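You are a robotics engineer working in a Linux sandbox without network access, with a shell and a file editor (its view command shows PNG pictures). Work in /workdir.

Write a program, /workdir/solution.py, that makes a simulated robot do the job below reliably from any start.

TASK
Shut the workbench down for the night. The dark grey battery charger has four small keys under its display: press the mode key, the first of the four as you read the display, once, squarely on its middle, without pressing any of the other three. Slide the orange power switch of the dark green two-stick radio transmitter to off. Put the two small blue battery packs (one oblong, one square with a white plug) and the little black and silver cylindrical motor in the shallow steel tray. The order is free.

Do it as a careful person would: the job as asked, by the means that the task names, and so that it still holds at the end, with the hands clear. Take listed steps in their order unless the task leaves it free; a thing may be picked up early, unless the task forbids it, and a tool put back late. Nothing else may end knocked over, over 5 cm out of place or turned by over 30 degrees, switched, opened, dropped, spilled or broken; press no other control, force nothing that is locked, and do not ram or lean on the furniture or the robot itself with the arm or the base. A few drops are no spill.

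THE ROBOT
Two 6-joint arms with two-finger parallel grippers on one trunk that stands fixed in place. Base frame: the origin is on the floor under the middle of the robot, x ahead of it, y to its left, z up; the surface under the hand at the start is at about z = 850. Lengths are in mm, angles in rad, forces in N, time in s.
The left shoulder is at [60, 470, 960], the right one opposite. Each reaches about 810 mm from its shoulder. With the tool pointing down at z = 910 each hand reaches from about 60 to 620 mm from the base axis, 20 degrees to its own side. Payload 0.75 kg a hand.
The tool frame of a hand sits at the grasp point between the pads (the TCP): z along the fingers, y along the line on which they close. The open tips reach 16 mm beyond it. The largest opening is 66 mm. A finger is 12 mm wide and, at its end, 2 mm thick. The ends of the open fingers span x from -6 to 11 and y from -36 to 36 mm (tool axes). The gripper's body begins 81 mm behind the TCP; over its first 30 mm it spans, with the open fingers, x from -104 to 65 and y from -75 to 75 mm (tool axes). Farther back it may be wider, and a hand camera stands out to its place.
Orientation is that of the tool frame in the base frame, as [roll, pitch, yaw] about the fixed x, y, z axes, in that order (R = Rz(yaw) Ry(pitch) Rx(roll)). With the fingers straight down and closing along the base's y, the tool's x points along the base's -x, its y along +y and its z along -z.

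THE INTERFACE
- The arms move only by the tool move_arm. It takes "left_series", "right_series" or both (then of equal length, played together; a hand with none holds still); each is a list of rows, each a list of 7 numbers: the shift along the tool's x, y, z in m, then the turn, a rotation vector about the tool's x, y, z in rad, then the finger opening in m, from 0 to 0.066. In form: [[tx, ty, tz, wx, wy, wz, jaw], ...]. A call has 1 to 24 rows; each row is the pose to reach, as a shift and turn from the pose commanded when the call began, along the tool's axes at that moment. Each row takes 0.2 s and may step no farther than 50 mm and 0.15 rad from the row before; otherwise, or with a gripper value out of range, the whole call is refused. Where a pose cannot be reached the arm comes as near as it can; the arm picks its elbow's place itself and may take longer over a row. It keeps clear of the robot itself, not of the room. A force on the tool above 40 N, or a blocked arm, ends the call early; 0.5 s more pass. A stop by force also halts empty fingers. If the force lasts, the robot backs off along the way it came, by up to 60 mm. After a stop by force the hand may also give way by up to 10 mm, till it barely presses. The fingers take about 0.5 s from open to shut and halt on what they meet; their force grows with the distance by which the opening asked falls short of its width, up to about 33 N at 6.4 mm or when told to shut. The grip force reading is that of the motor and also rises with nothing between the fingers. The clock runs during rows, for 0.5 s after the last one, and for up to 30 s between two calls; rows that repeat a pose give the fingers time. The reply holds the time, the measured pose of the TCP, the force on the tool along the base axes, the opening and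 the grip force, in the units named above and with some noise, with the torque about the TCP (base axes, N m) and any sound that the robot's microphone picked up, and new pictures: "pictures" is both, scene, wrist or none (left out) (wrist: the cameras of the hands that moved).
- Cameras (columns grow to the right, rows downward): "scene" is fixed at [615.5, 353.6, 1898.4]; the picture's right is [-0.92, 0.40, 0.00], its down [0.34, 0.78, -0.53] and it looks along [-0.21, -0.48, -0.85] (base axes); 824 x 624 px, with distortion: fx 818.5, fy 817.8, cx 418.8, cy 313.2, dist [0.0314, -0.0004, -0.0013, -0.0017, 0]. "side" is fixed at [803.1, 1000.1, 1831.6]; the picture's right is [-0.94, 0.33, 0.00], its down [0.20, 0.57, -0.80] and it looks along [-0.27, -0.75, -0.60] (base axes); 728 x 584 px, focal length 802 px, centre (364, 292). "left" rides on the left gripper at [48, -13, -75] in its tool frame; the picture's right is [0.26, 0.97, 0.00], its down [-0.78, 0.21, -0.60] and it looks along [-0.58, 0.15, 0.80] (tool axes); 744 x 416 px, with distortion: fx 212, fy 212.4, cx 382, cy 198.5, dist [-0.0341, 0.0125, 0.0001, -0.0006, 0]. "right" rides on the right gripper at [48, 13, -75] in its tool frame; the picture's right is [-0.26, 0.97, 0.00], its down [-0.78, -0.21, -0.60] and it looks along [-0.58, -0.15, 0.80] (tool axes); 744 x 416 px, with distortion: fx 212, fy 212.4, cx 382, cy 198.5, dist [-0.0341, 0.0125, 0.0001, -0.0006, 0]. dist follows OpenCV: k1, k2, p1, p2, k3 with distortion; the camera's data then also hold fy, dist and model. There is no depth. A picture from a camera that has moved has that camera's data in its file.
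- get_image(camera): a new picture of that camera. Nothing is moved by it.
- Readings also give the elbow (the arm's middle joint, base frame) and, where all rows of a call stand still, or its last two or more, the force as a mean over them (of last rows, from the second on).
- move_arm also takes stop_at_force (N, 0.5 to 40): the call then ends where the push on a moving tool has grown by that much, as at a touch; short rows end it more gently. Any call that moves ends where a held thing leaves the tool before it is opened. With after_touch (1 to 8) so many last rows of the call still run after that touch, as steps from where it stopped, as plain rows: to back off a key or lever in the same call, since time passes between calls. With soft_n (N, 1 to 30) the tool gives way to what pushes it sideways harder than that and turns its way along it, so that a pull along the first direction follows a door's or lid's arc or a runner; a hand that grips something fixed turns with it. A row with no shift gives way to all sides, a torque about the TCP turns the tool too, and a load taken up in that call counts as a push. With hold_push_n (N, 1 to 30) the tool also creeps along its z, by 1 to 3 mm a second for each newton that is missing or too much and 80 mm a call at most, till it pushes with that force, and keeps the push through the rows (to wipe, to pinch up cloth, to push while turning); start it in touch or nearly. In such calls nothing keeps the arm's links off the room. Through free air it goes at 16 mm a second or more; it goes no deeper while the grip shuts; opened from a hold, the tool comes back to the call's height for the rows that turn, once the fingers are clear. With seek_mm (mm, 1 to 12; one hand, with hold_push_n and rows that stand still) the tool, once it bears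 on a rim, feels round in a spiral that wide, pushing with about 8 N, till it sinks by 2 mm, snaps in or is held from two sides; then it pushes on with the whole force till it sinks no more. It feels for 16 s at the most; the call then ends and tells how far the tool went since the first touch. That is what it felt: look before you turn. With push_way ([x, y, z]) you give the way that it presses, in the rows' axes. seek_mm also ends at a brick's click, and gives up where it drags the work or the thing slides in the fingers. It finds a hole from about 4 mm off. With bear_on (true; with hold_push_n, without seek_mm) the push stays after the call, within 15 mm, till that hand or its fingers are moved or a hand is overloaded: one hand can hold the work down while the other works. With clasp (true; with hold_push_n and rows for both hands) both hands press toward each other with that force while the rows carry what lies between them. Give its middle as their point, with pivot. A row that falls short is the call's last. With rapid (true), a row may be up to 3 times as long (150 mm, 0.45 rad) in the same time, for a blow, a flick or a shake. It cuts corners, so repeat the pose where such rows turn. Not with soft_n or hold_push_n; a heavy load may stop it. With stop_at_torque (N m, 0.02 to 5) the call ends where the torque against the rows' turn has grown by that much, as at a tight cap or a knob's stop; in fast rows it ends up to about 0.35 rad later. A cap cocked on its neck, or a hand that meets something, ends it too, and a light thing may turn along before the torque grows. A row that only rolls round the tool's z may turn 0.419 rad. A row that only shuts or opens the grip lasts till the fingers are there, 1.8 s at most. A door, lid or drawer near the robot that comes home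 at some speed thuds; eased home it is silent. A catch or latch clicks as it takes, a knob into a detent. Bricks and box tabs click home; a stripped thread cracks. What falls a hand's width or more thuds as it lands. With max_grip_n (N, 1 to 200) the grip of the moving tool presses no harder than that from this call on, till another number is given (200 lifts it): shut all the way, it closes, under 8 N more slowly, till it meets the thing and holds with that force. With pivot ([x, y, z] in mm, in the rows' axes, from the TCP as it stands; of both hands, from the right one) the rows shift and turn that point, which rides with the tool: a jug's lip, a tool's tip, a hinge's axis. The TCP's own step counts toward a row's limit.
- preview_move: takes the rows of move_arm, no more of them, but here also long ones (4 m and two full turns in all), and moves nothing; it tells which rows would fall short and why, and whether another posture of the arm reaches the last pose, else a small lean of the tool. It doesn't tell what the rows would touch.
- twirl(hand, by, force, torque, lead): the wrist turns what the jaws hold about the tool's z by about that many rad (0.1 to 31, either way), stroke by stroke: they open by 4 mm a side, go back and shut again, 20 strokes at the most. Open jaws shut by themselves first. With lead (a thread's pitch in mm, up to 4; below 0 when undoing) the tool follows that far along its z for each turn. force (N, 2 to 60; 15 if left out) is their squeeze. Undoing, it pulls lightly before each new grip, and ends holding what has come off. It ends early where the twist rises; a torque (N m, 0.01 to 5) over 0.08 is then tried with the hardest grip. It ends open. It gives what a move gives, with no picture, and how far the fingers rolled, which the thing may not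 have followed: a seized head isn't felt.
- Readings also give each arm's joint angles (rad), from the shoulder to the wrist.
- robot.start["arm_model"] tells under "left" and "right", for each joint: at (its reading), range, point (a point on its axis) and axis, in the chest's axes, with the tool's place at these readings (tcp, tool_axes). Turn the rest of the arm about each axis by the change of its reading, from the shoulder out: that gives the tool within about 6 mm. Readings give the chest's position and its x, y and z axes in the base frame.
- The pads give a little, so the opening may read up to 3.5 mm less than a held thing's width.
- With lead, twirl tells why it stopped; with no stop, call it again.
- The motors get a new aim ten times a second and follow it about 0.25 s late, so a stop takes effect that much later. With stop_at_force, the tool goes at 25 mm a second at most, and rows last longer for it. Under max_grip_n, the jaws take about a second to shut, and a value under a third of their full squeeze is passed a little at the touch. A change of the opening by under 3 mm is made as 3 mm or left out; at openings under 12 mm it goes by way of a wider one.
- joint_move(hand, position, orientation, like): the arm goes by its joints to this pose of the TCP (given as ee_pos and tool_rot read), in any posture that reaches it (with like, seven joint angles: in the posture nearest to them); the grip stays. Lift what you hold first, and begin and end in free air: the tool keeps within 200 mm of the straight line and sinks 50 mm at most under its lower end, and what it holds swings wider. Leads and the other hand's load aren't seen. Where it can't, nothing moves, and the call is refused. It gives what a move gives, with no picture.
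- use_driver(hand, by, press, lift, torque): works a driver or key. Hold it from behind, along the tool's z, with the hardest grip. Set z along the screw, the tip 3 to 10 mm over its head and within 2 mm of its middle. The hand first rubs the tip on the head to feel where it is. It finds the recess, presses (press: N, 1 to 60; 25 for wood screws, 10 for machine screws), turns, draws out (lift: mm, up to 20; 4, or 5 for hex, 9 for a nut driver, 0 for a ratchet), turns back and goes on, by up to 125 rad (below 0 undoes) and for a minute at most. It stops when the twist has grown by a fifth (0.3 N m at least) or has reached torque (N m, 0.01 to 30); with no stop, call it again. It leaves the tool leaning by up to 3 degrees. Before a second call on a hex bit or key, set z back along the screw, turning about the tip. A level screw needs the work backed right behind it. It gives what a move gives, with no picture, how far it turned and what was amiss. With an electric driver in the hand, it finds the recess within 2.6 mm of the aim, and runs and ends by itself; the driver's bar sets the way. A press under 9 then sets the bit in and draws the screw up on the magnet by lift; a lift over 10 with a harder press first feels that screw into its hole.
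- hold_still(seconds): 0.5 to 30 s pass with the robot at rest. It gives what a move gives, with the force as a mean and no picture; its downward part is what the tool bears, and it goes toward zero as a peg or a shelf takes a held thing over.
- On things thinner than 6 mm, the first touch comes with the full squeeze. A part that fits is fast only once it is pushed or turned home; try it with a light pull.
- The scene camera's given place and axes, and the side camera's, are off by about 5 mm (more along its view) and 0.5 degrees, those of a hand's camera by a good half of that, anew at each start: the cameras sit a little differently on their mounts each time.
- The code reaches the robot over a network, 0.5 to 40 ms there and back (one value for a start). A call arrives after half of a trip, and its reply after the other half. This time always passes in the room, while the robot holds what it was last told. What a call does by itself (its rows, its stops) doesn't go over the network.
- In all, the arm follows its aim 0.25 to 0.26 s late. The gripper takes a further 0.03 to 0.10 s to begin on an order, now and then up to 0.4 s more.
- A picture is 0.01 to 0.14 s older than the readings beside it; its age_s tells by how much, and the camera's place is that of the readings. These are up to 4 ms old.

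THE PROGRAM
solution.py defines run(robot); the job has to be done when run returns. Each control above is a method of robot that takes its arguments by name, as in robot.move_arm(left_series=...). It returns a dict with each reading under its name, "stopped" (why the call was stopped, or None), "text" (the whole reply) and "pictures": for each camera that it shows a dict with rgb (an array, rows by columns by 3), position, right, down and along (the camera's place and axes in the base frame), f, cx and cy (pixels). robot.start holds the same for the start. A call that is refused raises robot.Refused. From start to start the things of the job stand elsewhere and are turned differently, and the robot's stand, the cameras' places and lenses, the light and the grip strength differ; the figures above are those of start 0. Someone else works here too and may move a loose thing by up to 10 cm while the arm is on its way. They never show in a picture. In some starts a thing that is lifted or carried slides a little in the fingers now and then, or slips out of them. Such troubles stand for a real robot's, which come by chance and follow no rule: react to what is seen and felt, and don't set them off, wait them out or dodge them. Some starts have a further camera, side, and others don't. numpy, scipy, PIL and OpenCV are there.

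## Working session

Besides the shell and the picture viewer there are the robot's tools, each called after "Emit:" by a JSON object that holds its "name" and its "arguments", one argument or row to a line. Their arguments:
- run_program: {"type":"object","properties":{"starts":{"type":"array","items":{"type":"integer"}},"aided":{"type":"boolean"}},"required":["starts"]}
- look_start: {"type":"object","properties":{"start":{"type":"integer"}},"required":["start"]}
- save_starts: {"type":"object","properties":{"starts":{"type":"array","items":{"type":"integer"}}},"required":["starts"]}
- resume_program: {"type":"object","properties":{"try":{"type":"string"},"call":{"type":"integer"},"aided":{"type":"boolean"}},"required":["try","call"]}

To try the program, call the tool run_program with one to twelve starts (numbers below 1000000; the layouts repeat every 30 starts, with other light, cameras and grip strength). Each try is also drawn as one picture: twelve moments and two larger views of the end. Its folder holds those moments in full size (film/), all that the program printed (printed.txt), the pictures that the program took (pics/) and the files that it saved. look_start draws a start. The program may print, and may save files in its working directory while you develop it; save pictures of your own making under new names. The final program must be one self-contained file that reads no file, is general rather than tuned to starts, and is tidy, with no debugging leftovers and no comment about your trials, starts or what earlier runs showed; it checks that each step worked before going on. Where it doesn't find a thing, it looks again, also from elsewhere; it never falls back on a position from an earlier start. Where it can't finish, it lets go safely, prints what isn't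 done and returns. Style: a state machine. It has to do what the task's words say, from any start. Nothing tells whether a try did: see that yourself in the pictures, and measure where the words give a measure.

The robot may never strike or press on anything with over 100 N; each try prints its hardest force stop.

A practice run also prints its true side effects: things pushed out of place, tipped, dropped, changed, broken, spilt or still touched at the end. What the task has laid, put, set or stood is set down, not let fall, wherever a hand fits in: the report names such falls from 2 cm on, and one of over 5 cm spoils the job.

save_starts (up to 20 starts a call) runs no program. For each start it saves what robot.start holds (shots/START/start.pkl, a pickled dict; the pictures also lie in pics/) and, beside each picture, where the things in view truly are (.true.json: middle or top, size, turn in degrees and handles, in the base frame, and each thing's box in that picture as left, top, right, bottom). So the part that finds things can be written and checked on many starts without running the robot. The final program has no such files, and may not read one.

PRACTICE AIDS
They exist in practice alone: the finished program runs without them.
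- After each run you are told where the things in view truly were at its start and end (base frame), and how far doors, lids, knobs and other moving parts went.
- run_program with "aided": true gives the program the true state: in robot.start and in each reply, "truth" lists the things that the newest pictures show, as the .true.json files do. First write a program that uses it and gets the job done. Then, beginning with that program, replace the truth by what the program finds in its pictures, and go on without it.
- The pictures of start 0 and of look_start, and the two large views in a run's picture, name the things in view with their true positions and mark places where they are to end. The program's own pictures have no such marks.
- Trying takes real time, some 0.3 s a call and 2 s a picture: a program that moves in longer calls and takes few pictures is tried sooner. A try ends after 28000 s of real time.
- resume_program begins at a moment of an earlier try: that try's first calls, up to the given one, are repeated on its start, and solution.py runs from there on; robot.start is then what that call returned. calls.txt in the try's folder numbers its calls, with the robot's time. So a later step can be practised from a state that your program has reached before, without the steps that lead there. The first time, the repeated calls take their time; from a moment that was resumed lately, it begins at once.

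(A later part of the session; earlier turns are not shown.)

```bash
cd /workdir/dev; cat p6_job.py
```

```text
# ---------------------------------------------------------------------------------------------- the job

# Place of the TCP, then heading, lean and roll in degrees, for the right hand; the left one mirrors them.
SURVEY = [(280, -330, 1110, 0, 0, 0), (300, -130, 1110, 50, 10, 30), (390, -30, 1115, 70, 25, 110),
          (520, -160, 1115, 20, 38, 145), (370, -290, 1150, -5, 25, 0), (430, -480, 1115, 30, 15, -60),
          (560, -330, 1120, 25, 42, -145)]
PARKED = (260, -600, 1130, -30, 0, 0)
NEAR_BENCH, FAR_BENCH = (np.array([420, -50]), (200, 520)), (np.array([700, -50]), (170, 520))
WAYS = [-UP, np.array([0.4, 0.4, -1]), np.array([0.4, -0.4, -1]), np.array([-0.3, 0, -1])]
SHAPES = {"tray": TRAY, "transmitter": TRANSMITTER, **ITEMS}
SHOULDER_PLAY = 0.06
ATTEMPTS = 6


class Job:
    """The state machine: each state is a method that does one step, checks it, and returns the next state."""

    def __init__(self, robot):
        self.robot, self.room = robot, Room()
        self.arms = [Arm(robot, side, self.room) for side in ("right", "left")]
        self.calibration = Calibration(self.arms)
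        self.fits, self.not_charger = {}, []
        self.attempts = dict.fromkeys([*ITEMS, "switch", "key"], 0)
        self.done, self.carried = set(), set()
        self.task = self.grasp = self.delivery = self.plan = self.panel = self.car = self.display_before = None
        self.holding = False

    def run(self):
        state = self.survey
        while state:
            try:
                state = state()
            except (Trouble, self.robot.Refused) as trouble:
                print(f"{self.task}: {trouble}")
                state = None if state == self.finish else self.choose if state == self.recover else self.recover
        left = [task for task in self.attempts if task not in self.done]
        print("Not done: " + ", ".join(left) if left else "The workbench is shut down.")

    # ------------------------------------------------------------------ moving and looking

    def station(self, x, y, z, heading, lean, roll, **options):
        mirror = 1 if self.arm.side == "right" else -1
        R = tool_frame(deg(heading * mirror), deg(lean), deg(roll * mirror))
        self.arm.travel(self.arm.chain.inverse(R, np.array([x, y * mirror, z])), **options)

    def use(self, arm):
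        """Works with this arm from now on, with the other one out of the way."""
        if arm is not self.arm:
            self.station(*PARKED)
            self.arm = arm

    def glance(self):
        view = self.arm.view()
        self.calibration.add(view, 8)
        self.room.carve(view)
        return view

    def look(self, point, distance, way, arms=None):
        """Brings a hand camera to bear on a point."""
        plans = [(*plan_look(arm, point, distance, way), arm) for arm in arms or self.arms]
        q, cost, arm = min(plans, key=lambda plan: plan[1] + 15 * (plan[2] is not self.arm))
        if np.isinf(cost):
            raise Trouble("no safe place to look from")
        self.use(arm)
        arm.jaw = OPEN
        arm.travel(q, pictures="wrist")
        return self.glance()

    def note(self, name, fit):
        self.fits[name] = fit
        self.room.note(name, fit, SHAPES[name].boxes)

    def in_tray(self, places, margin=0.0):
        return (np.abs(self.fits["tray"].to_own(places)[..., :2]) < TRAY_INSIDE / 2 + margin).all(-1)

    def open_to(self, name):
        """Where a thing may lie: not where another one is known to be."""
        def allowed(places):
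            good = np.ones(places.shape[:-1], bool)
            if name in ITEMS:
                good &= away_from(places, [self.fits[n].position for n in ITEMS if n != name and n in self.fits], 16)
                if "transmitter" in self.fits:
                    good &= (np.abs(self.fits["transmitter"].to_own(places)[..., :2] - [-18, 0]) > [75, 86]).any(-1)
                if "tray" in self.fits and name == "motor":
                    good &= ~self.in_tray(places, 6)
            return good
        return allowed

    def still_there(self, name, view):
        """Tells whether the view shows a thing about where it was, and notes its exact place."""
        old = self.fits[name]
        new = SHAPES[name].settle([view], old)
        same = (new.score > max(SHAPES[name].least, 0.72 * old.score)
                and np.linalg.norm(new.position - old.position) < 13)
        print(name, "%.2f -> %.2f" % (old.score, new.score), (new.position - old.position)[:2]) if not same or new.score < 0.9 * old.score or np.linalg.norm(new.position - old.position) > 3 else 0
        if same:
            self.note(name, new)
        return same

    def relocate(self, name):
        """Finds a thing in a close view: near its last place, or else wherever a new round of looks shows it."""
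        for attempt, way in enumerate(WAYS):
            if attempt == 2 or name not in self.fits:
                self.take_stock(self.tour(8), [name])
            if name not in self.fits:
                continue
            for _ in range(2):
                last = self.fits[name].position
                view = self.look(last, 210, way)
                fit = spot({name: SHAPES[name]}, [view], last, 150, self.open_to(name)).get(name)
                if fit is None:
                    break
                self.note(name, fit)
                if np.linalg.norm(fit.position - last) < 40:
                    self.room.update()
                    return view
        raise Trouble(f"the {name} is not to be seen")

    def tour(self, search):
        """Views of the whole bench from both hands."""
        views = []
        for arm in self.arms[::-1]:
            self.use(arm)
            arm.jaw = OPEN
            for station in SURVEY:
                self.station(*station, pictures="wrist")
                views.append(arm.view())
                self.calibration.add(views[-1], search)
        return views

    def take_stock(self, views, names):
        for group in (("tray", "transmitter"), ("square pack", "oblong pack"), ("motor",)):
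            sought = {name: SHAPES[name] for name in group if name in names}
            for name, fit in spot(sought, views, *NEAR_BENCH, self.open_to(group[0]), doubt=0.4).items():
                self.note(name, fit)

    def place_car(self):
        """The model car is tall and open, so that its hull is too rough to pass close by; its own shape is not."""
        self.car = CAR.settle(self.calibration.views, self.car)
        print("car", self.car)
        if self.car.score > CAR.least:
            self.room.fill("car", self.car.to_base(CAR_SURFACE))
        self.room.update()

    # ------------------------------------------------------------------ states: in general

    def survey(self):
        self.task = "survey"
        for arm in self.arms:
            arm.anchor()
        views = self.tour(26)
        if self.calibration.polish() > 0.01:
            raise Trouble("the views of the bench don't agree")
        for view in views:
            self.room.carve(view)
        self.take_stock(views, SHAPES)
        self.panel = CHARGER.pick(views, *FAR_BENCH)
        self.car = CAR.pick(views, *FAR_BENCH)
        self.place_car()
        return self.check_tray

    def choose(self):
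        waiting = [task for task, count in self.attempts.items() if task not in self.done and count < ATTEMPTS]
        if not waiting:
            return self.finish
        self.task = min(waiting, key=lambda task: self.attempts[task] // 3)
        self.attempts[self.task] += 1
        return {"switch": self.find_switch, "key": self.find_key}.get(self.task, self.find_item)

    def recover(self):
        """Lets go of what the hand still holds, low over where it is, and draws the hand back."""
        arm = self.arm
        if self.holding and arm.opening > 6:
            arm.shift((self.grasp.tcp[2] + TRAY_FLOOR - arm.point(np.zeros(3))[2]) * UP, 10, free=False)
            arm.grip(arm.opening + 8)
        self.holding = False
        arm.draw_back(55)
        return self.check_tray if self.task in ITEMS else self.choose

    def finish(self):
        self.station(*PARKED)

    # ------------------------------------------------------------------ states: packs and motor

    def check_tray(self):
        """Looks where the tray stands, and which of the things that the hand has carried lie in it."""
        view = self.relocate("tray")
        found = spot({name: IN_TRAY[name] for name in self.carried}, [view], self.fits["tray"].position, 70,
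                     lambda places: self.in_tray(places, -6))
        print("in tray", found)
        for name, fit in found.items():
            self.fits[name] = fit
            self.room.note(name, fit, IN_TRAY[name].boxes)
        self.done = (self.done - self.carried) | set(found)
        return self.choose

    def find_item(self):
        self.relocate(self.task)
        return self.hover

    def hover(self):
        name, planned = self.task, self.fits[self.task]
        self.grasp = grasp = plan_fetch(self.arms, name, planned, self.fits["tray"])
        if grasp is None:
            self.look(planned.position, 200, WAYS[self.attempts[name] % len(WAYS)])
            raise Trouble("no clear way to take it to the tray")
        self.use(grasp.arm)
        self.arm.jaw = grasp.opening
        self.arm.travel(self.arm.posture(grasp.R, grasp.tcp - HOVER * grasp.R[:, 2]), pictures="wrist")
        if not self.still_there(name, self.glance()):
            raise Trouble("it is no longer where it was")
        now = self.fits[name]
        spin = turn(2, now.yaw - planned.yaw)
        grasp.R, grasp.tcp = spin @ grasp.R, now.position + spin @ (grasp.tcp - planned.position)
        return self.take_hold

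    def take_hold(self):
        arm, grasp = self.arm, self.grasp
        arm.home_in(grasp.R, grasp.tcp - 24 * grasp.R[:, 2], 2.0, pace=15)
        arm.line(grasp.R, grasp.tcp, 8, free=False, pictures="wrist")
        arm.grip(0)
        if not grasp.widths[0] - 4.5 < arm.opening < grasp.widths[1] + 2:
            width = arm.opening
            arm.grip(grasp.opening)
            raise Trouble(f"the fingers closed to {width:.0f} mm")
        self.holding = True
        self.carried.add(self.task)
        arm.line(grasp.R, grasp.tcp + CARRY * UP, 10, pictures="wrist")
        return self.carry

    def carry(self):
        arm = self.arm
        for _ in range(4):
            R, tcp = arm.chain.forward(arm.q)
            tcp[2] = self.grasp.tcp[2] + CARRY
            self.delivery = plan_delivery(self.grasp, R, tcp, tray := self.fits["tray"])
            if self.delivery is None:
                break
            arm.follow(self.delivery.path, 22, pictures="wrist")
            view = arm.view()
            if self.still_there("tray", view):
                self.delivery.tcp += self.fits["tray"].position - tray.position
                return self.set_down
            fit = spot({"tray": TRAY}, [view], tray.position, 130, self.open_to("tray")).get("tray")
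            if fit is None:
                break
            self.note("tray", fit)
        raise Trouble("no way into the tray from here")

    def set_down(self):
        arm, R, tcp = self.arm, self.delivery.R, self.delivery.tcp
        arm.home_in(R, tcp + (CARRY - 6) * UP, 2.0)
        arm.line(R, tcp - UP, 7, free=False)
        if arm.opening < self.grasp.widths[0] - 6:
            raise Trouble("it is no longer between the fingers")
        arm.grip(arm.opening + 8)
        self.holding = False
        spin = R @ self.grasp.R.T
        old = self.fits[self.task]
        self.note(self.task, Fit(tcp + R @ self.grasp.middle, old.yaw + np.arctan2(spin[1, 0], spin[0, 0]), old.score))
        arm.line(R, tcp + CARRY * UP, 10)
        return self.check_tray

    # ------------------------------------------------------------------ states: transmitter

    def knob_place(self, view):
        radio = self.fits["transmitter"]
        knob = KNOB.settle([view], Fit(radio.to_base([-33, 0, 3.5]), radio.yaw, 0))
        print("knob", radio.to_own(knob.position), knob.score)
        if knob.score < KNOB.least:
            raise Trouble("the switch is not to be seen")
        return radio.to_own(knob.position)

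    def find_switch(self):
        knob = self.knob_place(self.relocate("transmitter"))
        if knob[0] < SWITCH_OFF + 2:
            self.done.add("switch")
            return self.choose
        plans = [(*plan_slide(arm, self.fits["transmitter"], knob), arm) for arm in self.arms]
        self.plan, cost, arm = min(plans, key=lambda plan: plan[1])
        if np.isinf(cost):
            raise Trouble("it is out of reach")
        self.use(arm)
        return self.slide_switch

    def slide_switch(self):
        arm, planned = self.arm, self.fits["transmitter"]
        R, start, end = self.plan
        arm.travel(arm.posture(R, start + HOVER * UP), pictures="wrist")
        if not self.still_there("transmitter", self.glance()):
            raise Trouble("the transmitter is no longer where it was")
        radio = self.fits["transmitter"]
        start, end = (radio.to_base(planned.to_own(place)) for place in (start, end))
        arm.grip(0)
        arm.home_in(R, start + 12 * UP, 1.5, pace=15)
        arm.home_in(R, start, 1.0, pace=6, pictures="wrist")
        arm.line(R, end + 4 * unit(end - start), 4, free=False, pictures="wrist")
        print("slide", radio.to_own(arm.point(np.zeros(3))) - radio.to_own(end))
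        arm.line(R, start + 4 * UP, 10)
        arm.line(R, start + HOVER * UP, 20)
        return self.choose

    # ------------------------------------------------------------------ states: charger

    def sight_panel(self, view, depth, least):
        """Finds the keys anew in a view; with depth, at the distance at which their pattern has the right size."""
        fit = CHARGER.settle([view], self.panel)
        ray = unit(fit.position - view.position)
        fits = [match([view], CHARGER.layers, fit.position + farther * ray, 1.5, CHARGER.cell,
                      fit.yaw + deg(np.arange(-1, 1.1, 0.5))) for farther in np.arange(-depth, depth + 0.1)]
        fit = max(fits, key=lambda f: f.score)
        print("panel", fit, "%.0f" % np.linalg.norm(fit.position - view.position))
        if fit.score > least:
            self.panel = fit
        return fit.score > least

    def display(self, view):
        """What the charger's display shows, as seen from straight above it."""
        u, v = np.meshgrid(np.arange(-6, 61, 0.5), np.arange(29, 42, 0.5))
        text = sample(view.rgb[..., 1], view.project(self.panel.to_base(on_panel(u, v))))
        return blur(text, 1) - blur(text, 5)

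    def find_key(self):
        arm = min(self.arms, key=lambda a: np.linalg.norm(a.chain.shoulder - self.panel.position))
        for way in WAYS[:3]:
            view = self.look(self.panel.position, 200, way - 2 * key_normal(self.panel), [arm])
            if self.sight_panel(view, 0, CHARGER.least):
                break
        else:
            self.not_charger.append(self.panel.position)
            self.panel = CHARGER.pick(self.tour(8), *FAR_BENCH, self.not_charger[1:])
            raise Trouble("the keys are not to be seen")
        self.room.fill("charger", self.panel.to_base(CHARGER_SURFACE))
        self.place_car()
        self.plan = plan_press(arm, self.panel)
        if self.plan is None:
            raise Trouble("there is no clear way to it")
        return self.aim_at_key

    def aim_at_key(self):
        arm, R = self.arm, self.plan
        arm.grip(0)
        for stage in KEY_SIGHTS:
            tcp = press_place(R, self.panel, *stage)
            if stage == KEY_SIGHTS[0]:
                arm.travel(arm.posture(R, tcp), pictures="wrist")
            else:
                arm.line(R, tcp, 8, pictures="wrist")
            if not self.sight_panel(arm.view(), 6, 2.5 * CHARGER.least):
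                raise Trouble("the keys are not to be seen from close by")
        self.display_before, arm.clicks = self.display(arm.view()), 0
        corner = press_corner(R, self.panel)
        for stage in KEY_CREEP:
            arm.nudge(R, corner, press_place(R, self.panel, *stage) + R @ corner)
            print("creep", self.over_key()[:2])
        for _ in range(7):
            height, miss, sweep = self.over_key()
            if arm.clicks or height < 4 or miss < 0.6:
                break
            arm.nudge(R, corner, key_middle(self.panel) - max(height - 1, 6) * unit(sweep))
            print("aim", self.over_key()[:2])
        return self.press_key if self.over_key()[1] < 1.5 else self.leave_key

    def over_key(self):
        """How far the shoulder has to sweep the fingertips down to the key, by how much they'd miss, and its lever."""
        arm, middle = self.arm, key_middle(self.panel)
        sweep = arm.chain.levers(arm.q, middle)[1]
        to_go = middle - arm.point(press_corner(self.plan, self.panel))
        print("   ", -to_go @ turn(2, self.panel.yaw) @ turn(1, -PANEL_SLOPE)) if arm.clicks else 0
        return to_go @ unit(sweep), np.linalg.norm(np.cross(to_go, unit(sweep))), sweep

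    def press_key(self):
        """One stroke of the shoulder, whose softness turns what lies beyond the key into a light push."""
        height, _, sweep = self.over_key()
        for stroke in (height + 8, 6, 6, 6):
            if not self.arm.clicks:
                self.arm.swing(stroke / np.linalg.norm(sweep))
                print("press", self.over_key()[:2])
        return self.leave_key

    def leave_key(self):
        """Lifts the fingertips well off before any other joint turns back, so that they can't dip onto it again."""
        arm, R = self.arm, self.plan
        if arm.clicks:
            self.done.add("key")
        arm.swing(arm.read[1] - arm.sent[1] - SHOULDER_PLAY)
        for _ in range(6):
            print("lift", self.over_key()[:2], arm.read[1] - arm.sent[1])
            if self.over_key()[0] > 8:
                break
            arm.swing(-0.01)
        arm.friction.note(arm.q, np.array([0, -1, 0, 0, 0, 0]), arm.read - arm.sent)
        arm.line(R, press_place(R, self.panel, KEY_SIGHTS[1][0], 10), 8, pictures="wrist")
        alike = cv2.matchTemplate(self.display(arm.view()), self.display_before[4:-4, 4:-4], cv2.TM_CCOEFF_NORMED).max()
        print("alike", alike)
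        if arm.clicks or alike < 0.5:
            self.done.add("key")
        arm.line(R, press_place(R, self.panel, *KEY_SIGHTS[0]), 10)
        if "key" not in self.done:
            raise Trouble("it neither clicked nor changed the display")
        return self.choose


def run(robot):
    Job(robot).run()
```

```bash
cd /workdir/dev; cat p3_arm.py
```

```text
# ---------------------------------------------------------------------------------------------- motion

# The robot leaves up to a millimetre of a move undone till the next one; a small roll to and fro makes it finish.
WIGGLE = np.array([0, 0, 0, 0, 0, 0.026])


class Stopped(Trouble):
    """The robot ended a move early."""


def crowding(gaps):
    """A cost that grows with every point that comes near something; about the worst shortfall from 25 mm."""
    return np.cbrt((short_of(25, gaps) ** 3).sum(-1))


class Friction:
    """Learns how far each joint comes to rest from its command, by posture and by the way it last turned."""

    SAG = np.array([0, 0.010, 0.005, 0, 0, 0])
    BAND = np.array([0.003, 0.018, 0.010, 0.004, 0.004, 0.005])

    def __init__(self):
        self.seen = []

    def note(self, q, way, lag):
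        self.seen = self.seen[-79:] + [(q, way, lag)]

    def lag(self, q, way):
        """Reading less command, for rows of joint angles and of the ways (1 or -1) that the joints turn."""
        lag = self.SAG - self.BAND * way
        if not self.seen:
            return lag
        old_q, old_way, old_lag = map(np.array, zip(*self.seen))
        age = np.arange(len(old_q), 0, -1.0)
        all_q, all_way, all_age = np.r_[old_q, q], np.r_[old_way, way], np.r_[age, np.zeros(len(q))]
        apart = (((all_q[:, None] - old_q) * [0.5, 1, 1, 1, 0.7, 0.4]) ** 2).sum(-1)
        alike = 1 + 0.5 * np.exp(-apart) + 0.08 * np.exp(-10 * apart - np.abs(all_age[:, None] - age) / 3)
        for j in range(6):
            used = np.flatnonzero(old_way[:, j])
            kernel = alike[:, used] * (1 + all_way[:, j, None] * old_way[used, j])
            surprise = old_lag[used, j] - self.SAG[j] + self.BAND[j] * old_way[used, j]
            lag[:, j] += kernel[len(old_q):] @ np.linalg.solve(kernel[used] + 0.05 * np.eye(len(used)), surprise)
        return lag


class Arm:
    """One arm, moved in calibrated joint angles with the joints' friction allowed for."""

    def __init__(self, robot, side, room):
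        self.robot, self.side, self.room = robot, side, room
        self.chain = Chain(robot.start["arm_model"][side], np.round(robot.start["chest position"]))
        self.friction = Friction()
        self.error, self.way, self.clicks = np.zeros(12), np.zeros(6), 0
        self.take(robot.start)
        self.sent, self.jaw = self.read, self.opening
        R, tcp = self.chain.forward(self.read)
        camera = robot.start["pictures"][side]
        self.seat_axes = R.T @ squared_up([camera[k] for k in ("right", "down", "along")])
        self.seat = R.T @ (np.array(camera["position"]) - tcp)

    def take(self, reply):
        self.reply, self.opening = reply, reply[self.side + "_opening"]
        self.clicks += str(reply.get("heard")).count("click")
        R = Rotation.from_euler("xyz", reply[self.side + "_tool_rot"]).as_matrix()
        self.read = self.chain.inverse(R, np.array(reply[self.side + "_ee_pos"]))

    @property
    def q(self):
        return self.read + self.error[:6]

    def point(self, on_tool):
        R, tcp = self.chain.forward(self.q)
        return tcp + R @ on_tool

    def camera_pose(self, angles, error):
        R, tcp = self.chain.forward(angles + error[:6])
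        return R @ cv2.Rodrigues(error[6:9])[0] @ self.seat_axes, tcp + R @ (self.seat + error[9:])

    def posture(self, R, tcp):
        """Joint angles for poses of the tool; NaN where the arm would be strained."""
        q = self.chain.inverse(R, tcp)
        read = q - self.error[:6]
        good = ((read > self.chain.low + 0.07) & (read < self.chain.high - 0.07)).all(-1)
        good &= (read[..., 2] > 0.36) & (read[..., 2] < 2.5) & (np.abs(read[..., 3]) < 1.5) & (read[..., 4] > 0.22)
        return np.where(good[..., None], q, np.nan)

    def gaps(self, q, points, ignore=None):
        """How far the given points of the hand, and points of the forearm, are from the bench and what is on it."""
        elbow, wrist, R, tcp = self.chain.links(q)
        hand = points @ flipped(R) + tcp[..., None, :]
        forearm = elbow[..., None, :] + np.linspace(0, 1, 21)[:, None] * (wrist - elbow)[..., None, :]
        return np.concatenate([np.minimum(self.room.distance(hand, ignore), hand[..., 2] - BENCH_Z),
                               self.room.distance(forearm) - 26], axis=-1)

    def clearance(self, q, points, ignore=None):
        return self.gaps(q, points, ignore).min(-1)

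    def anchor(self):
        """Gives the arm an absolute command, so that the rows that follow start from a known one."""
        R, tcp = self.chain.forward(self.read)
        self.sent = self.read
        self.take(self.robot.joint_move(hand=self.side, position=tcp.tolist(),
                                        orientation=Rotation.from_matrix(R).as_euler("xyz").tolist(),
                                        like=list(map(float, self.reply[self.side + "_joint angles"]))))

    def strides(self, path, pace):
        """The length of each step of a path, in rows."""
        R, tcp = self.chain.forward(path)
        turned = Rotation.from_matrix(flipped(R[:-1]) @ R[1:]).magnitude()
        return np.maximum(np.linalg.norm(np.diff(tcp, axis=0), axis=1) / pace, turned / 0.145)

    def send(self, commands, **options):
        """Plays commanded joint angles, one row each."""
        commands = np.vstack([self.sent, commands])
        while (long := np.flatnonzero(self.strides(commands, 48) > 1)).size:
            commands = np.insert(commands, long + 1, (commands[long] + commands[long + 1]) / 2, axis=0)
        pictures = options.pop("pictures", "none")
        for first in range(1, len(commands), 24):
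            batch = commands[first:first + 24]
            (R0, tcp0), (R, tcp) = self.chain.forward(self.sent), self.chain.forward(batch)
            rows = np.c_[(tcp - tcp0) @ R0 / 1000, Rotation.from_matrix(R0.T @ R).as_rotvec(),
                         np.full(len(batch), min(self.jaw, OPEN) / 1000)]
            self.take(self.robot.move_arm(**{self.side + "_series": rows.tolist()}, **options,
                                          pictures=pictures if first + 24 >= len(commands) else "none"))
            self.sent = batch[-1]
            if self.reply["stopped"]:
                why = self.reply["stopped"]
                self.anchor()
                raise Stopped(why)

    def commands(self, path, pace):
        """Rows for a close-spaced path of joint angles, at most pace mm apart, and the way each joint turns last."""
        path = np.vstack([self.q, path])
        length = np.r_[0, np.cumsum(self.strides(path, pace) + 1e-9)]
        speed = np.ones(int(length[-1] * 1.04) + 2)
        speed[0], speed[-1] = 0.6, 0.35
        marks = np.r_[0, np.cumsum(speed)] / speed.sum() * length[-1]
        rows = np.stack([np.interp(marks, length, joint) for joint in path.T], 1)
        way = np.zeros_like(rows)
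        for k, step in enumerate(np.diff(rows, axis=0)):
            way[k + 1] = np.where(np.abs(step) > 1e-4, np.sign(step), way[k])
        way = way[1:] * (np.ptp(rows, axis=0) > 0.001)
        return np.where(way == 0, self.sent, rows[1:] - self.error[:6] - self.friction.lag(rows[1:], way)), way[-1]

    def follow(self, path, pace=40.0, free=True, **options):
        """Moves along a path; a move that ends in free air teaches the friction model."""
        commands, way = self.commands(path, pace)
        self.way = np.where(way == 0, self.way, way)
        self.send(np.vstack([commands, commands[-1] + WIGGLE * free, commands[-1]]), **options)
        if free:
            self.friction.note(self.q, way, self.read - self.sent)

    def travel(self, goal, **options):
        """Goes to a posture by the least crowded of some paths that rise and swing aside at either end."""
        points = hand_points(max(self.jaw, self.opening))

        def leg(start, end):
            path = np.linspace(start, end, int(np.abs((end - start) * [1, 1, 0.7, 0.3, 0.3, 0.2]).max() / 0.015) + 2)[1:]
            return path, (crowding(self.gaps(path, points)) ** 3).sum() + 3 * len(path)

        detours = np.array([(0, 0), (0, 0.12), (0, 0.28), (0, 0.45), (0.1, 0.15), (-0.1, 0.15), (0.16, 0.3), (-0.16, 0.3)])
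        detours = np.pad(detours * [1, -1], ((0, 0), (0, 4)))
        outs, ins = [leg(self.q, self.q + by) for by in detours], [leg(goal + by, goal) for by in detours]
        best, lowest = None, np.inf
        for a, b in sorted(np.ndindex(len(outs), len(ins)), key=lambda pair: outs[pair[0]][1] + ins[pair[1]][1]):
            if outs[a][1] + ins[b][1] < lowest:
                legs = outs[a], leg(self.q + detours[a], goal + detours[b]), ins[b]
                if (cost := sum(part[1] for part in legs)) < lowest:
                    best, lowest = np.vstack([part[0] for part in legs]), cost
        self.follow(best, pace=40 if self.clearance(best, points).min() > 20 else 20, **options)

    def straight(self, R, tcp):
        """The path on which the TCP goes straight to a place while the tool turns evenly to the given axes."""
        R0, start = self.chain.forward(self.q)
        share = np.linspace(0, 1, 25)[1:, None]
        axes = R0 @ Rotation.from_rotvec(share * Rotation.from_matrix(R0.T @ R).as_rotvec()).as_matrix()
        path = self.chain.inverse(axes, start + share * (tcp - start))
        if np.isnan(path).any() or np.abs(np.diff(path, axis=0)).max() > 0.5:
            raise Trouble("a straight move is out of reach")
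        return path

    def line(self, R, tcp, pace, **options):
        self.follow(self.straight(R, tcp), pace, **options)

    def home_in(self, R, tcp, tolerance, pace=10.0, tries=3, **options):
        """Goes straight to a pose, and corrects till the fingertips are within the tolerance."""
        for _ in range(tries):
            self.line(R, tcp, pace, **options)
            miss = np.linalg.norm(self.point(PAD) - tcp - R @ PAD)
            if miss < tolerance:
                break
        return miss

    def nudge(self, R, on_tool, place):
        """A small step of a point of the tool to a place. It is exact, since none of the large joints turns back."""
        point, large = self.point(on_tool), np.arange(6) < 3
        twist = Rotation.from_matrix(R @ self.chain.forward(self.q)[0].T).as_rotvec()
        step = lsq_linear(np.c_[self.chain.levers(self.q, point), 30 * self.chain.joint_axes(self.q)[0]].T,
                          np.r_[place - point, 30 * twist], method="bvls",
                          bounds=(np.where(large & (self.way > 0), 0, -1), np.where(large & (self.way < 0), 0, 1))).x
        way = np.where(np.abs(step) > 0.002, np.sign(step), self.way)
        command = self.sent + step + 0.6 * Friction.BAND * (way - self.way)
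        self.way = way
        self.send([command + WIGGLE, command - WIGGLE, command])

    def swing(self, angle):
        """Turns the shoulder's command alone; the hand sinks with a positive angle."""
        self.send([self.sent + [0, angle, 0, 0, 0, 0]])

    def draw_back(self, distance):
        """Takes the hand away from what it was at: along the fingers, upward or in between, as there is room."""
        R, tcp = self.chain.forward(self.q)
        goals = self.chain.inverse(R, tcp + distance * unit(np.linspace(-R[:, 2], UP, 5)))
        paths = [np.linspace(self.q, goal, 12)[1:] for goal in (*goals, self.q - [0, distance / 600, 0, 0, 0, 0])
                 if not np.isnan(goal).any()]
        self.follow(min(paths, key=lambda path: crowding(self.gaps(path, hand_points(self.opening))).sum()), 12)

    def shift(self, by, pace=20.0, **options):
        R, tcp = self.chain.forward(self.q)
        self.line(R, tcp + by, pace, **options)

    def grip(self, opening, **options):
        self.jaw = opening
        self.send(np.tile(self.sent, (4, 1)), **options)

    def view(self):
        """The picture that came with the last move, or else a new one."""
        pictures = self.reply.get("pictures") or {}
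        if self.side not in pictures:
            pictures = self.robot.get_image(camera=self.side)["pictures"]
        return View(self, pictures[self.side])
```

```bash
cd /workdir/dev; cat p5_plan.py
```

```text
# ---------------------------------------------------------------------------------------------- planning

HOVER, CARRY = 50.0, TRAY_RIM + 10
# Stages on the way to the key: how far back along the fingers, and how far up.
KEY_SIGHTS, KEY_CREEP = ((55, 6), (26, 7)), ((12, 8), (3, 9))


def strain(q):
    """A cost for nearly stretched elbows, where friction shows as a large force."""
    return 60 * short_of(0.55, q[..., 2])


def reachable(*postures):
    return np.flatnonzero(~np.isnan(sum(postures)).any(-1))


def plan_look(arm, point, distance, way):
    """The cheapest safe posture from which the hand camera sees a point along a certain way, and its cost."""
    heading, lean, roll, farther = combinations(deg(np.arange(-90, 91, 18)), deg(np.arange(0, 61, 12)),
                                                deg(np.arange(-180, 180, 20)), [1, 1.25, 1.6])
    R = tool_frame(heading, lean, roll)
    sight = R @ unit(PAD + [12, 0, 0] - arm.seat)
    q = arm.posture(R, point - R @ arm.seat - (distance * farther)[:, None] * sight)
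    k = reachable(q)
    if not k.size:
        return None, np.inf
    gap = arm.clearance(q[k], hand_points(OPEN)[::2])
    ray = point - sight[k, None] * np.arange(60, 200, 10)[:, None]
    hidden = np.minimum(short_of(8, arm.room.distance(ray)), 12).sum(1)
    cost = (angle_between(sight[k], way) + 40 * (farther[k] - 1) + 0.25 * hidden + 0.5 * strain(q[k])
            + 4 * np.abs(q[k] - arm.q).max(1) + 2 * short_of(35, gap) + np.where(gap < 18, np.inf, 0))
    return q[k[cost.argmin()]], cost.min()


@dataclass
class Grasp:
    """A pose in which the fingers stand on either side of an item; load and middle are the item in tool axes."""
    arm: Arm
    name: str
    R: np.ndarray
    tcp: np.ndarray
    widths: tuple
    opening: float
    load: np.ndarray
    middle: np.ndarray
    cost: float


def plan_grasps(arm, name, fit):
    """The ways in which an arm can take an item, the best first."""
    shape, grasps = ITEMS[name], []
    surface = fit.to_base(np.vstack([box_surface(*box, pitch=7) for box in shape.boxes]))
    flip, lean, tilt = combinations([0, np.pi], deg(np.arange(-36, 37, 6)), deg([-10, 0, 10]))
    for (direction, least, most, dislike), spare in ((grip, spare) for grip in shape.grips for spare in (16, 8)):
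        R = turn(2, fit.yaw + direction + flip - np.pi / 2) @ turn(0, tilt) @ turn(1, np.pi - lean)
        tips, tcp = tip_points(most + spare), fit.position - R @ PAD
        lowest = (tips @ flipped(R))[..., 2].min(1) + tcp[:, 2]
        tcp = tcp + R[..., 2] * ((fit.position[2] - shape.height + 1.5 - lowest) / R[:, 2, 2])[:, None]
        stages = [arm.posture(R, tcp + by) for by in (0, -HOVER * R[..., 2], CARRY * UP)]
        k = reachable(*stages)
        if not k.size:
            continue
        body = np.min([arm.clearance(q[k], hand_points(most + spare, -25), name) for q in stages], axis=0)
        fingers = arm.room.distance(tips @ flipped(R[k]) + tcp[k, None], name).min(1)
        cost = (dislike + (16 - spare) + 0.3 * np.degrees(np.abs(lean[k])) + 1.2 * np.degrees(np.abs(tilt[k]))
                + 2 * short_of(20, body) + 6 * short_of(4, fingers) + strain(stages[2][k])
                + 3 * np.abs(stages[1][k] - arm.q).max(1))
        grasps += [Grasp(arm, name, R[i], tcp[i], (least, most), most + spare, (surface - tcp[i]) @ R[i],
                         (fit.position - tcp[i]) @ R[i], c) for i, c in zip(k[body > 0], cost[body > 0])]
    return sorted(grasps, key=lambda grasp: grasp.cost)


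@dataclass
class Delivery:
    """The path that carries an item to above a free place in the tray, and the pose in which it is let go."""
    path: np.ndarray
    R: np.ndarray
    tcp: np.ndarray
    cost: float


def plan_delivery(grasp, R0, tcp0, tray):
    """From a pose at carrying height to the best place in the tray, with the item kept level; None if there is none."""
    arm, room = grasp.arm, grasp.arm.room
    spin, u, v = combinations(deg(np.arange(-180, 181, 15)), np.arange(-42, 43, 6.0), np.arange(-24, 25, 6.0))
    R = turn(2, spin) @ R0
    place = tray.to_base(np.c_[u, v, 0 * u])
    tcp = place - R @ grasp.middle
    tcp[:, 2] = grasp.tcp[2] + TRAY_FLOOR
    down, above = arm.posture(R, tcp), arm.posture(R, tcp + CARRY * UP)
    k = reachable(down, above)
    if not k.size:
        return None
    low = np.vstack([grasp.load[::2], tip_points(grasp.widths[1] + 6)[::3]])
    margin = room.distance(low @ flipped(R[k]) + tcp[k, None], grasp.name).min(1)
    kept = tray.position + 16 * unit((arm.chain.shoulder - tray.position) * [1, 0, 0])
    crowding = 0.25 * short_of(50, np.linalg.norm(place[k] - kept, axis=1)) * (grasp.name != "motor")
    cost = 4 * short_of(5, margin) + 0.3 * short_of(12, margin) + crowding + 1.5 * np.abs(spin[k]) + strain(above[k])
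    for i, c in sorted(zip(k[margin > 0], cost[margin > 0]), key=lambda pair: pair[1])[:60:2]:
        body = arm.clearance(down[i], hand_points(grasp.opening, -25), grasp.name)
        path = plan_carry(grasp, R0, tcp0, spin[i], tcp[i] + (CARRY - TRAY_FLOOR) * UP) if body > 8 else None
        if path is not None:
            return Delivery(path, R[i], tcp[i], c)
    return None


def plan_carry(grasp, R0, tcp0, spin, tcp1):
    """A level path for a held item: straight if that is clear, else round or, at last, over what is in the way."""
    arm = grasp.arm
    share = np.linspace(0, 1, 30)[:, None]
    R = turn(2, share[:, 0] * spin) @ R0
    start, end = tcp0 + R0 @ grasp.middle, tcp1 + R[-1] @ grasp.middle
    aside = np.cross(UP, unit(end - start + [1e-6, 0, 0]))
    for swerve, rise in ((0, 0), (35, 0), (-35, 0), (70, 0), (-70, 0), (110, 0), (-110, 0), (0, 18)):
        bow = np.sin(np.pi * share) ** 0.7 * (swerve * aside + rise * UP)
        path = arm.posture(R, start + share * (end - start) + bow - R @ grasp.middle)
        if np.isnan(path).any() or np.abs(np.diff(path, axis=0)).max() > 0.6:
            continue
        gaps = np.minimum(arm.clearance(path, hand_points(grasp.widths[1], -25), grasp.name) - 7,
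                          arm.clearance(path, np.vstack([grasp.load, tip_points(grasp.widths[1])]), grasp.name))
        if gaps.min() > min(7, gaps[0] - 1):
            return path
    return None


def plan_fetch(arms, name, fit, tray):
    """The grasp that makes taking an item and setting it in the tray easiest; None if there is none."""
    best, lowest = None, np.inf
    for arm in arms:
        failed = set()
        for grasp in plan_grasps(arm, name, fit)[:80]:
            slant = tuple(np.round(grasp.R[2], 2))
            if grasp.cost >= lowest or slant in failed:
                continue
            delivery = plan_delivery(grasp, grasp.R, grasp.tcp + CARRY * UP, tray)
            if delivery is None:
                failed.add(slant)
            elif grasp.cost + delivery.cost < lowest:
                best, lowest = grasp, grasp.cost + delivery.cost
                if delivery.cost < 14:
                    break
    return best


def plan_slide(arm, radio, knob):
    """Tool axes, and the places of the TCP before and after the closed fingertips have pushed the switch off."""
    lean, tilt, flip = combinations(deg(np.arange(-12, 25, 4)), deg(np.arange(-24, 25, 4)), [0, np.pi])
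    R = turn(2, radio.yaw) @ turn(0, tilt) @ tool_frame(0, lean, flip)
    edge = np.where(flip[:, None] == 0, [9.0, 0, TIP], [-2.0, 0, TIP])
    start, end = (radio.to_base([x + KNOB_SIZE[0] / 2, knob[1], 0]) + 2.5 * UP - np.einsum("nij,nj->ni", R, edge)
                  for x in (knob[0] + 6, SWITCH_OFF))
    stages = [arm.posture(R, tcp) for tcp in (start, end, start + HOVER * UP)]
    k = reachable(*stages)
    if not k.size:
        return None, np.inf
    body = np.min([arm.clearance(q[k], hand_points(0, -20)) for q in stages], axis=0)
    cost = np.degrees(np.abs(lean[k]) + 0.6 * np.abs(tilt[k])) + 4 * flip[k] + 3 * short_of(18, body) + strain(stages[2][k])
    i = k[cost.argmin()]
    return (R[i], start[i], end[i]), cost.min()


def key_normal(panel):
    return panel.to_base(on_panel(0, 0, 1)) - panel.position


def key_middle(panel):
    return panel.to_base(on_panel(0, 0, KEY_RISE))


def press_corner(R, panel):
    """The point of the closed fingertips that meets the key first."""
    return PAD - np.clip(8 * flipped(R) @ key_normal(panel), -1, 1) * [4.5, 1, 0]


def press_place(R, panel, back=0.0, up=0.0):
    """The place of the TCP at a stage on the way to the middle of the mode key."""
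    corner = np.einsum("...ij,...j->...i", R, press_corner(R, panel) + [0, 0, back])
    return key_middle(panel) + up * UP - corner


def plan_press(arm, panel):
    """Tool axes that meet the key as squarely as reach and surroundings allow; None if there are none."""
    normal = key_normal(panel)
    R = tool_frame(*combinations(panel.yaw + deg(np.arange(-60, 61, 3)), deg(np.arange(20, 69, 2)),
                                 deg(np.arange(-180, 180, 10))))
    R = R[np.abs(R[..., 0] @ normal) > 0.15]
    tcp = press_place(R, panel)
    stages = [arm.posture(R, press_place(R, panel, *stage)) for stage in ((0, 0), (0, 11), *KEY_SIGHTS)]
    k = reachable(*stages)
    if not k.size:
        return None
    gaps = np.min([arm.gaps(q[k], hand_points(0, -40)) for q in stages], axis=0)
    tips = tip_points(0) @ flipped(R[k]) + tcp[k, None]
    next_key = panel.to_base(on_panel(KEY_PITCH - 5.8, np.linspace(-5, 5, 5), KEY_RISE))
    beside = np.linalg.norm(tips[:, :, None] - next_key, axis=-1).min((1, 2))
    cost = (0.5 * angle_between(R[k, :, 2], -normal) + 0.4 * angle_between(R[k] @ (PAD - arm.seat), -normal)
            + crowding(gaps) + 4 * short_of(12, gaps.min(1)) + 2 * short_of(8, beside) + 0.5 * strain(stages[0][k]))
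    return R[k[cost.argmin()]] if gaps[cost.argmin()].min() > 4 else None
```

```bash
cd /workdir/dev; cat p4_find.py
```

```text
# ---------------------------------------------------------------------------------------------- finding things

def disc(middle, radius):
    angle = np.linspace(0, 2 * np.pi, 24, endpoint=False)
    return np.array(middle, float) + radius * np.c_[np.cos(angle), np.sin(angle), 0 * angle]


def roller(start, end, radius):
    """A cylinder that lies along x."""
    return np.vstack([disc((0, 0, x), radius) for x in (start, end)])[:, ::-1]


@dataclass
class Fit:
    """Where a stencil fits best, and how well (1 at best)."""
    position: np.ndarray
    yaw: float
    score: float

    def to_base(self, points):
        return self.position + np.asarray(points, float) @ turn(2, self.yaw).T

    def to_own(self, points):
        return (points - self.position) @ turn(2, self.yaw)


def stencil(patches, yaw, eye, cell, half):
    """Convex patches, each painted 1, 0 or -1, as an eye sees them on the level plane through their origin."""
    picture = np.zeros((2 * half + 1,) * 2, np.float32)
    for corners, value in patches:
        points = corners @ turn(2, yaw).T
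        flat = (eye + (points - eye) * (eye[2] / (eye[2] - points[:, 2:])))[:, :2] / cell + half
        cv2.fillConvexPoly(picture, cv2.convexHull(np.rint(flat * 16).astype(np.int32)), float(value), shift=4)
    return picture / np.where(picture > 0, max((picture > 0).sum(), 1), max((picture < 0).sum(), 1)).astype(np.float32)


def match(views, layers, middle, reach, cell, yaws, allowed=None):
    """Slides and turns a stencil over the level plane round middle; all its layers have to agree with their cues.

    Over a wide reach the stencil is drawn as from straight above, over a short one as each view sees it.
    The score is that of the part in sight.
    """
    half = int(1.35 * max(np.linalg.norm(c, axis=1).max() for _, patches in layers for c, _ in patches) / cell)
    cues = {cue for cue, _ in layers}
    steps = [np.arange(-n, n + 1) * cell for n in (np.ones(2) * reach / cell).astype(int) + half]
    plane = middle + np.stack([*np.meshgrid(*steps), np.zeros((len(steps[1]), len(steps[0])))], -1)
    inner = np.s_[half:-half, half:-half]
    pixels = [view.project(plane) for view in views]
    weights = np.array([sample(view.clear, at) * view.sharpness(plane) for view, at in zip(views, pixels)])
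    weights = (weights / (weights.sum(0) + 0.005)).astype(np.float32)
    evidence = [(view.position - middle, {cue: sample(view.cues()[cue], at) * weight for cue in cues})
                for view, at, weight in zip(views, pixels, weights)]
    if np.max(reach) > 40:
        evidence = [(1e6 * UP, {cue: sum(flat[cue] for _, flat in evidence) for cue in cues})]
    usable = True if allowed is None else allowed(plane[inner])
    best = Fit(middle, 0.0, 0.0)
    for yaw in yaws:
        score = usable * np.prod([np.maximum(sum(
            cv2.matchTemplate(flat[cue], stencil(patches, yaw, eye, cell, half), cv2.TM_CCORR)
            for eye, flat in evidence), 0) for cue, patches in layers], axis=0) ** (1 / len(layers))
        at = np.unravel_index(score.argmax(), score.shape)
        if score[at] > best.score:
            best, (row, column) = Fit(plane[inner][at], yaw, float(score[at])), at
    if best.score:
        used = sum(np.abs(stencil(patches, best.yaw, evidence[0][0], cell, half)) for _, patches in layers)
        seen = weights.sum(0)[row:row + 2 * half + 1, column:column + 2 * half + 1]
        best.score /= max(np.average(seen, weights=used), 0.4)
    return best


@dataclass
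class Shape:
    """A thing's looks and the boxes that it fills, round a point at the given height over the bench."""
    height: float
    layers: list
    least: float
    boxes: tuple = ()
    grips: tuple = ()
    from_afar: list = None
    cell: float = 0.5
    step: float = deg(15)

    def search(self, views, middle, reach, allowed=None):
        """The likeliest place in a wide area."""
        return match(views, self.from_afar or self.layers, np.r_[middle[:2], BENCH_Z + self.height], reach, 1.5,
                     np.arange(0, 2 * np.pi, self.step), allowed)

    def pick(self, views, middle, reach, avoided=()):
        """The best of the four likeliest places in a wide area."""
        rough = []
        for _ in range(4):
            tried = [fit.position for fit in rough]
            rough.append(self.search(views, middle, reach, lambda at: away_from(at, [*avoided, *tried], 50)))
        return max((self.settle(views, fit, True) for fit in rough), key=lambda fit: fit.score)

    def settle(self, views, fit, any_way=False, allowed=None):
        """The exact place near a rough one, from the views that show it largest."""
        views = sorted(views, key=lambda view: -view.sharpness(fit.position) * view.sees(fit.position)[0])[:4]
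        yaws = np.arange(0, 2 * np.pi, self.step) if any_way else fit.yaw + self.step * np.arange(-2, 3)
        fit = match(views, self.layers, fit.position, 14, 2 * self.cell, yaws, allowed)
        return match(views, self.layers, fit.position, 4, self.cell, fit.yaw + self.step * np.linspace(-0.8, 0.8, 13),
                     allowed)


def outline(middle, size, band=4):
    return [(block(middle, np.add(size, (2 * band, 2 * band, 0))), -1), (block(middle, size), 1)]


def on_panel(u, v, rise=0.0):
    """Points of the charger's sloping panel: u along the keys and v up the slope from the mode key's middle."""
    u, v, rise = np.broadcast_arrays(u, v, rise)
    return np.stack([v, -u, rise], -1) @ turn(1, -PANEL_SLOPE).T


def panel_patch(left, right, low, high):
    return on_panel([left, right, right, left], [low, low, high, high])


def key_square(number, half):
    return panel_patch(KEY_PITCH * number - half, KEY_PITCH * number + half, -half, half)


def key_frames(*numbers):
    """The lines printed round the charger's keys: red for the mode key, green for the last one."""
    return [(key_square(n, half), value) for half, value in ((10.4, -1), (8.4, 1), (7.1, -1), (5, 0)) for n in numbers]


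PANEL_SLOPE, KEY_PITCH, KEY_RISE = deg(25.7), 18.1, 2.7
CHARGER = Shape(
    32.5, [("red print", key_frames(0)), ("green print", key_frames(3)), ("print", key_frames(0, 1, 2, 3))], 0.05,
    from_afar=[("red print", [(panel_patch(-18, 45, -10, 18), -1), (key_square(0, 8.5), 1)]),
               ("green print", [(panel_patch(9, 72, -10, 18), -1), (key_square(3, 8.5), 1)]),
               ("print", [(panel_patch(-22, 76, -12, 18), -1), (panel_patch(-9, 63, -13, 18), 1)]),
               ("grey", [(panel_patch(-30, 80, -12, 24), 1)]),
               ("ground", [(block((-42, -27, -30), (16, 100, 0)), 1)])],
    cell=0.25, step=deg(6))

CHARGER_SURFACE = np.vstack([box_surface((42, -27, -20), (126, 126, 24), 4), box_surface((80, -27, 8), (50, 126, 32), 4),
                             on_panel(*combinations(np.arange(-36, 90, 4), np.arange(-20, 62, 4)))])


def car_parts(grow):
    """The model car's wheels, chassis and front bumper, each made larger all round."""
    wheel = roller(-11 - grow, 11 + grow, 29 + grow)[:, [1, 0, 2]]
    parts = [*(wheel + hub for hub in CAR_HUBS), *(block(at, np.add(size, 2 * grow)) for at, size in CAR_BOXES[:2])]
    return [part @ CAR_ROLL.T for part in parts]


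# The car stands askew on a post. Its boxes are the chassis, the bumpers, the battery, and its strap and plugs.
CAR_ROLL, CAR_HUBS = turn(0, deg(15)), np.stack(combinations([-74, 74], [-53, 53], [0]), 1)
CAR_BOXES = [((4, 4, 14), (235, 50, 30)), ((-118, 3, 10), (14, 84, 20)), ((126, 4, 14), (10, 84, 20)),
             ((23, 8, 36), (36, 50, 24)), ((25, 70, 35), (30, 64, 6)), ((1, 55, 21), (8, 22, 8)),
             ((25, 37, -13), (12, 12, 30))]
CAR_OUTLINE = "ground", [(part, value) for grow, value in ((12, 1), (0, -1)) for part in car_parts(grow)]
CAR = Shape(102, [CAR_OUTLINE, ("blue", outline((-80, -6, 22), (20, 26, 12), 10))], 0.25, from_afar=[CAR_OUTLINE],
            cell=1.0, step=deg(6))
WHEEL = np.array([(x, y, z) for x, y, z in zip(*combinations(range(-28, 29, 4), range(-9, 10, 3), range(-28, 29, 4)))
                  if np.hypot(x, z) < 28.5])
CAR_SURFACE = np.vstack([np.vstack([*(WHEEL + hub for hub in CAR_HUBS), *(box_surface(*box, 4) for box in CAR_BOXES)])
                         @ CAR_ROLL.T, box_surface((2, 11, -49), (16, 16, 100), 4),
                         box_surface((2, 11, -94), (70, 70, 10), 4)])

# The transmitter's origin lies midway between its sticks; the switch slides along x, and is off far from them.
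SWITCH_ON, SWITCH_OFF, KNOB_SIZE = -28.5, -38.5, np.array([9.0, 12.0, 7.0])
KNOB = Shape(42, [("orange", outline((0, 0, 0), KNOB_SIZE, 3))], 0.5, cell=0.25)
TRANSMITTER_FACE = [
    *(("pale", [(disc((0, y, 0), radius), value) for radius, value in ((33, -1), (28, 1), (22, -1), (12, 0))])
      for y in (-46.5, 46.5)),
    ("orange", outline((-33, 0, 3), (20, 12, 0), 14))]
TRANSMITTER = Shape(
    38.5, TRANSMITTER_FACE, 0.3,
    boxes=(((-18, 0, -19), (150, 172, 38)), ((70, 0, -15), (32, 96, 20)),
           ((0, -46.5, 18), (12, 12, 36)), ((0, 46.5, 18), (12, 12, 36))),
    from_afar=[*TRANSMITTER_FACE,
               ("ground", [(block((-18, 0, 0), (190, 210, 0)), 1), (block((-18, 0, 0), (146, 168, 0)), -1)])],
    step=deg(6))

TRAY_INSIDE, TRAY_FLOOR, TRAY_RIM = np.array([121.0, 76.0]), 2.0, 20.0
TRAY = Shape(
    10, [("steel", [(block((0, 0, 0), (140, 96, 20)), -1),
                    (np.vstack([block((0, 0, 10), (128, 84, 0)), block((0, 0, -10), (123, 78, 0))]), 1),
                    (block((0, 0, 0), (100, 56, 0)), 0)])], 0.6,
    boxes=(*(((x, 0, 0), (4, 84, 20)) for x in (-62.5, 62.5)), *(((0, y, 0), (129, 4, 20)) for y in (-40, 40))),
    cell=0.75, step=deg(6))


def motor_ring(x):
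    return "red", [(block((x - 2, 0, 6.5), (13, 9, 0)), -1), (block((x, 0, 6.5), (5, 9, 0)), 0),
                   (block((x, 0, 6.5), (2, 9, 0)), 1)]


# A grip is the direction in which the fingers close, the least and the greatest width there, and a cost.
ITEMS = {
    "square pack": Shape(
        5.5, [("blue", outline((0, 0, 0), (29.5, 20.5, 11)))], 0.45,
        boxes=(((0, 0, 0), (30, 21, 11)), ((0, 0, 2), (18, 41, 6))),
        grips=((0, 29.5, 30, 0), (np.pi / 2, 20, 41, 30))),
    "oblong pack": Shape(
        5, [("blue", outline((1.2, 0, 0), (35.5, 23, 10)) + [(block((4, 0, 5), (25, 19, 0)), 0)])], 0.45,
        boxes=(((0, 0, 0), (38, 23, 10)),),
        grips=((np.pi / 2, 23, 23, 0), (0, 38, 38, 8))),
    "motor": Shape(
        7.5, [("metal", [(roller(-15, 15, 11.5), -1), (roller(-10.5, 10.5, 7.5), 1), (block((5.5, 0, 4), (4.5, 15, 6)), 0)]),
              ("metal", [(block((17, 0, 0), (7, 14, 0)), -1), (roller(13, 21, 2.5), 0), (roller(13, 20, 1), 1)]),
              motor_ring(5.5)], 0.4,
        boxes=(((0, 0, 0), (21, 15, 15)), ((15, 0, 0), (10, 3, 3))),
        grips=((np.pi / 2, 14, 16, 0), (0, 20, 41, 40)),
        from_afar=[("metal", [(roller(-14.5, 14.5, 11.5), -1), (roller(-10.5, 10.5, 7.5), 1)]),
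                   ("ground", [(roller(-22, 22, 17), 1), (roller(-13.5, 13.5, 10), 0)])]),
}
# On the tray's steel, the motor stands out by its red ring alone.
IN_TRAY = {**ITEMS, "motor": Shape(
    9.5, [motor_ring(0), ("steel", [(block((0, 0, 3), (16, 24, 0)), 1), (block((0, 0, 5), (6, 16, 0)), 0)])], 0.42,
    boxes=(((0, 0, 0), (32, 16, 15)),))}


def spot(shapes, views, middle, reach, allowed, doubt=1.0):
    """Finds those of the named shapes that lie in an area, each at a place of its own."""
    found, sought = {}, dict(shapes)

    def vacant(places):
        return allowed(places) & away_from(places, [fit.position for fit in found.values()], 16)

    while sought:
        fits = {name: shape.settle(views, shape.search(views, middle, reach, vacant), True, vacant)
                for name, shape in sought.items()}
        name = max(fits, key=lambda n: fits[n].score)
        if fits[name].score >= doubt * sought.pop(name).least:
            found[name] = fits[name]
    return found
```

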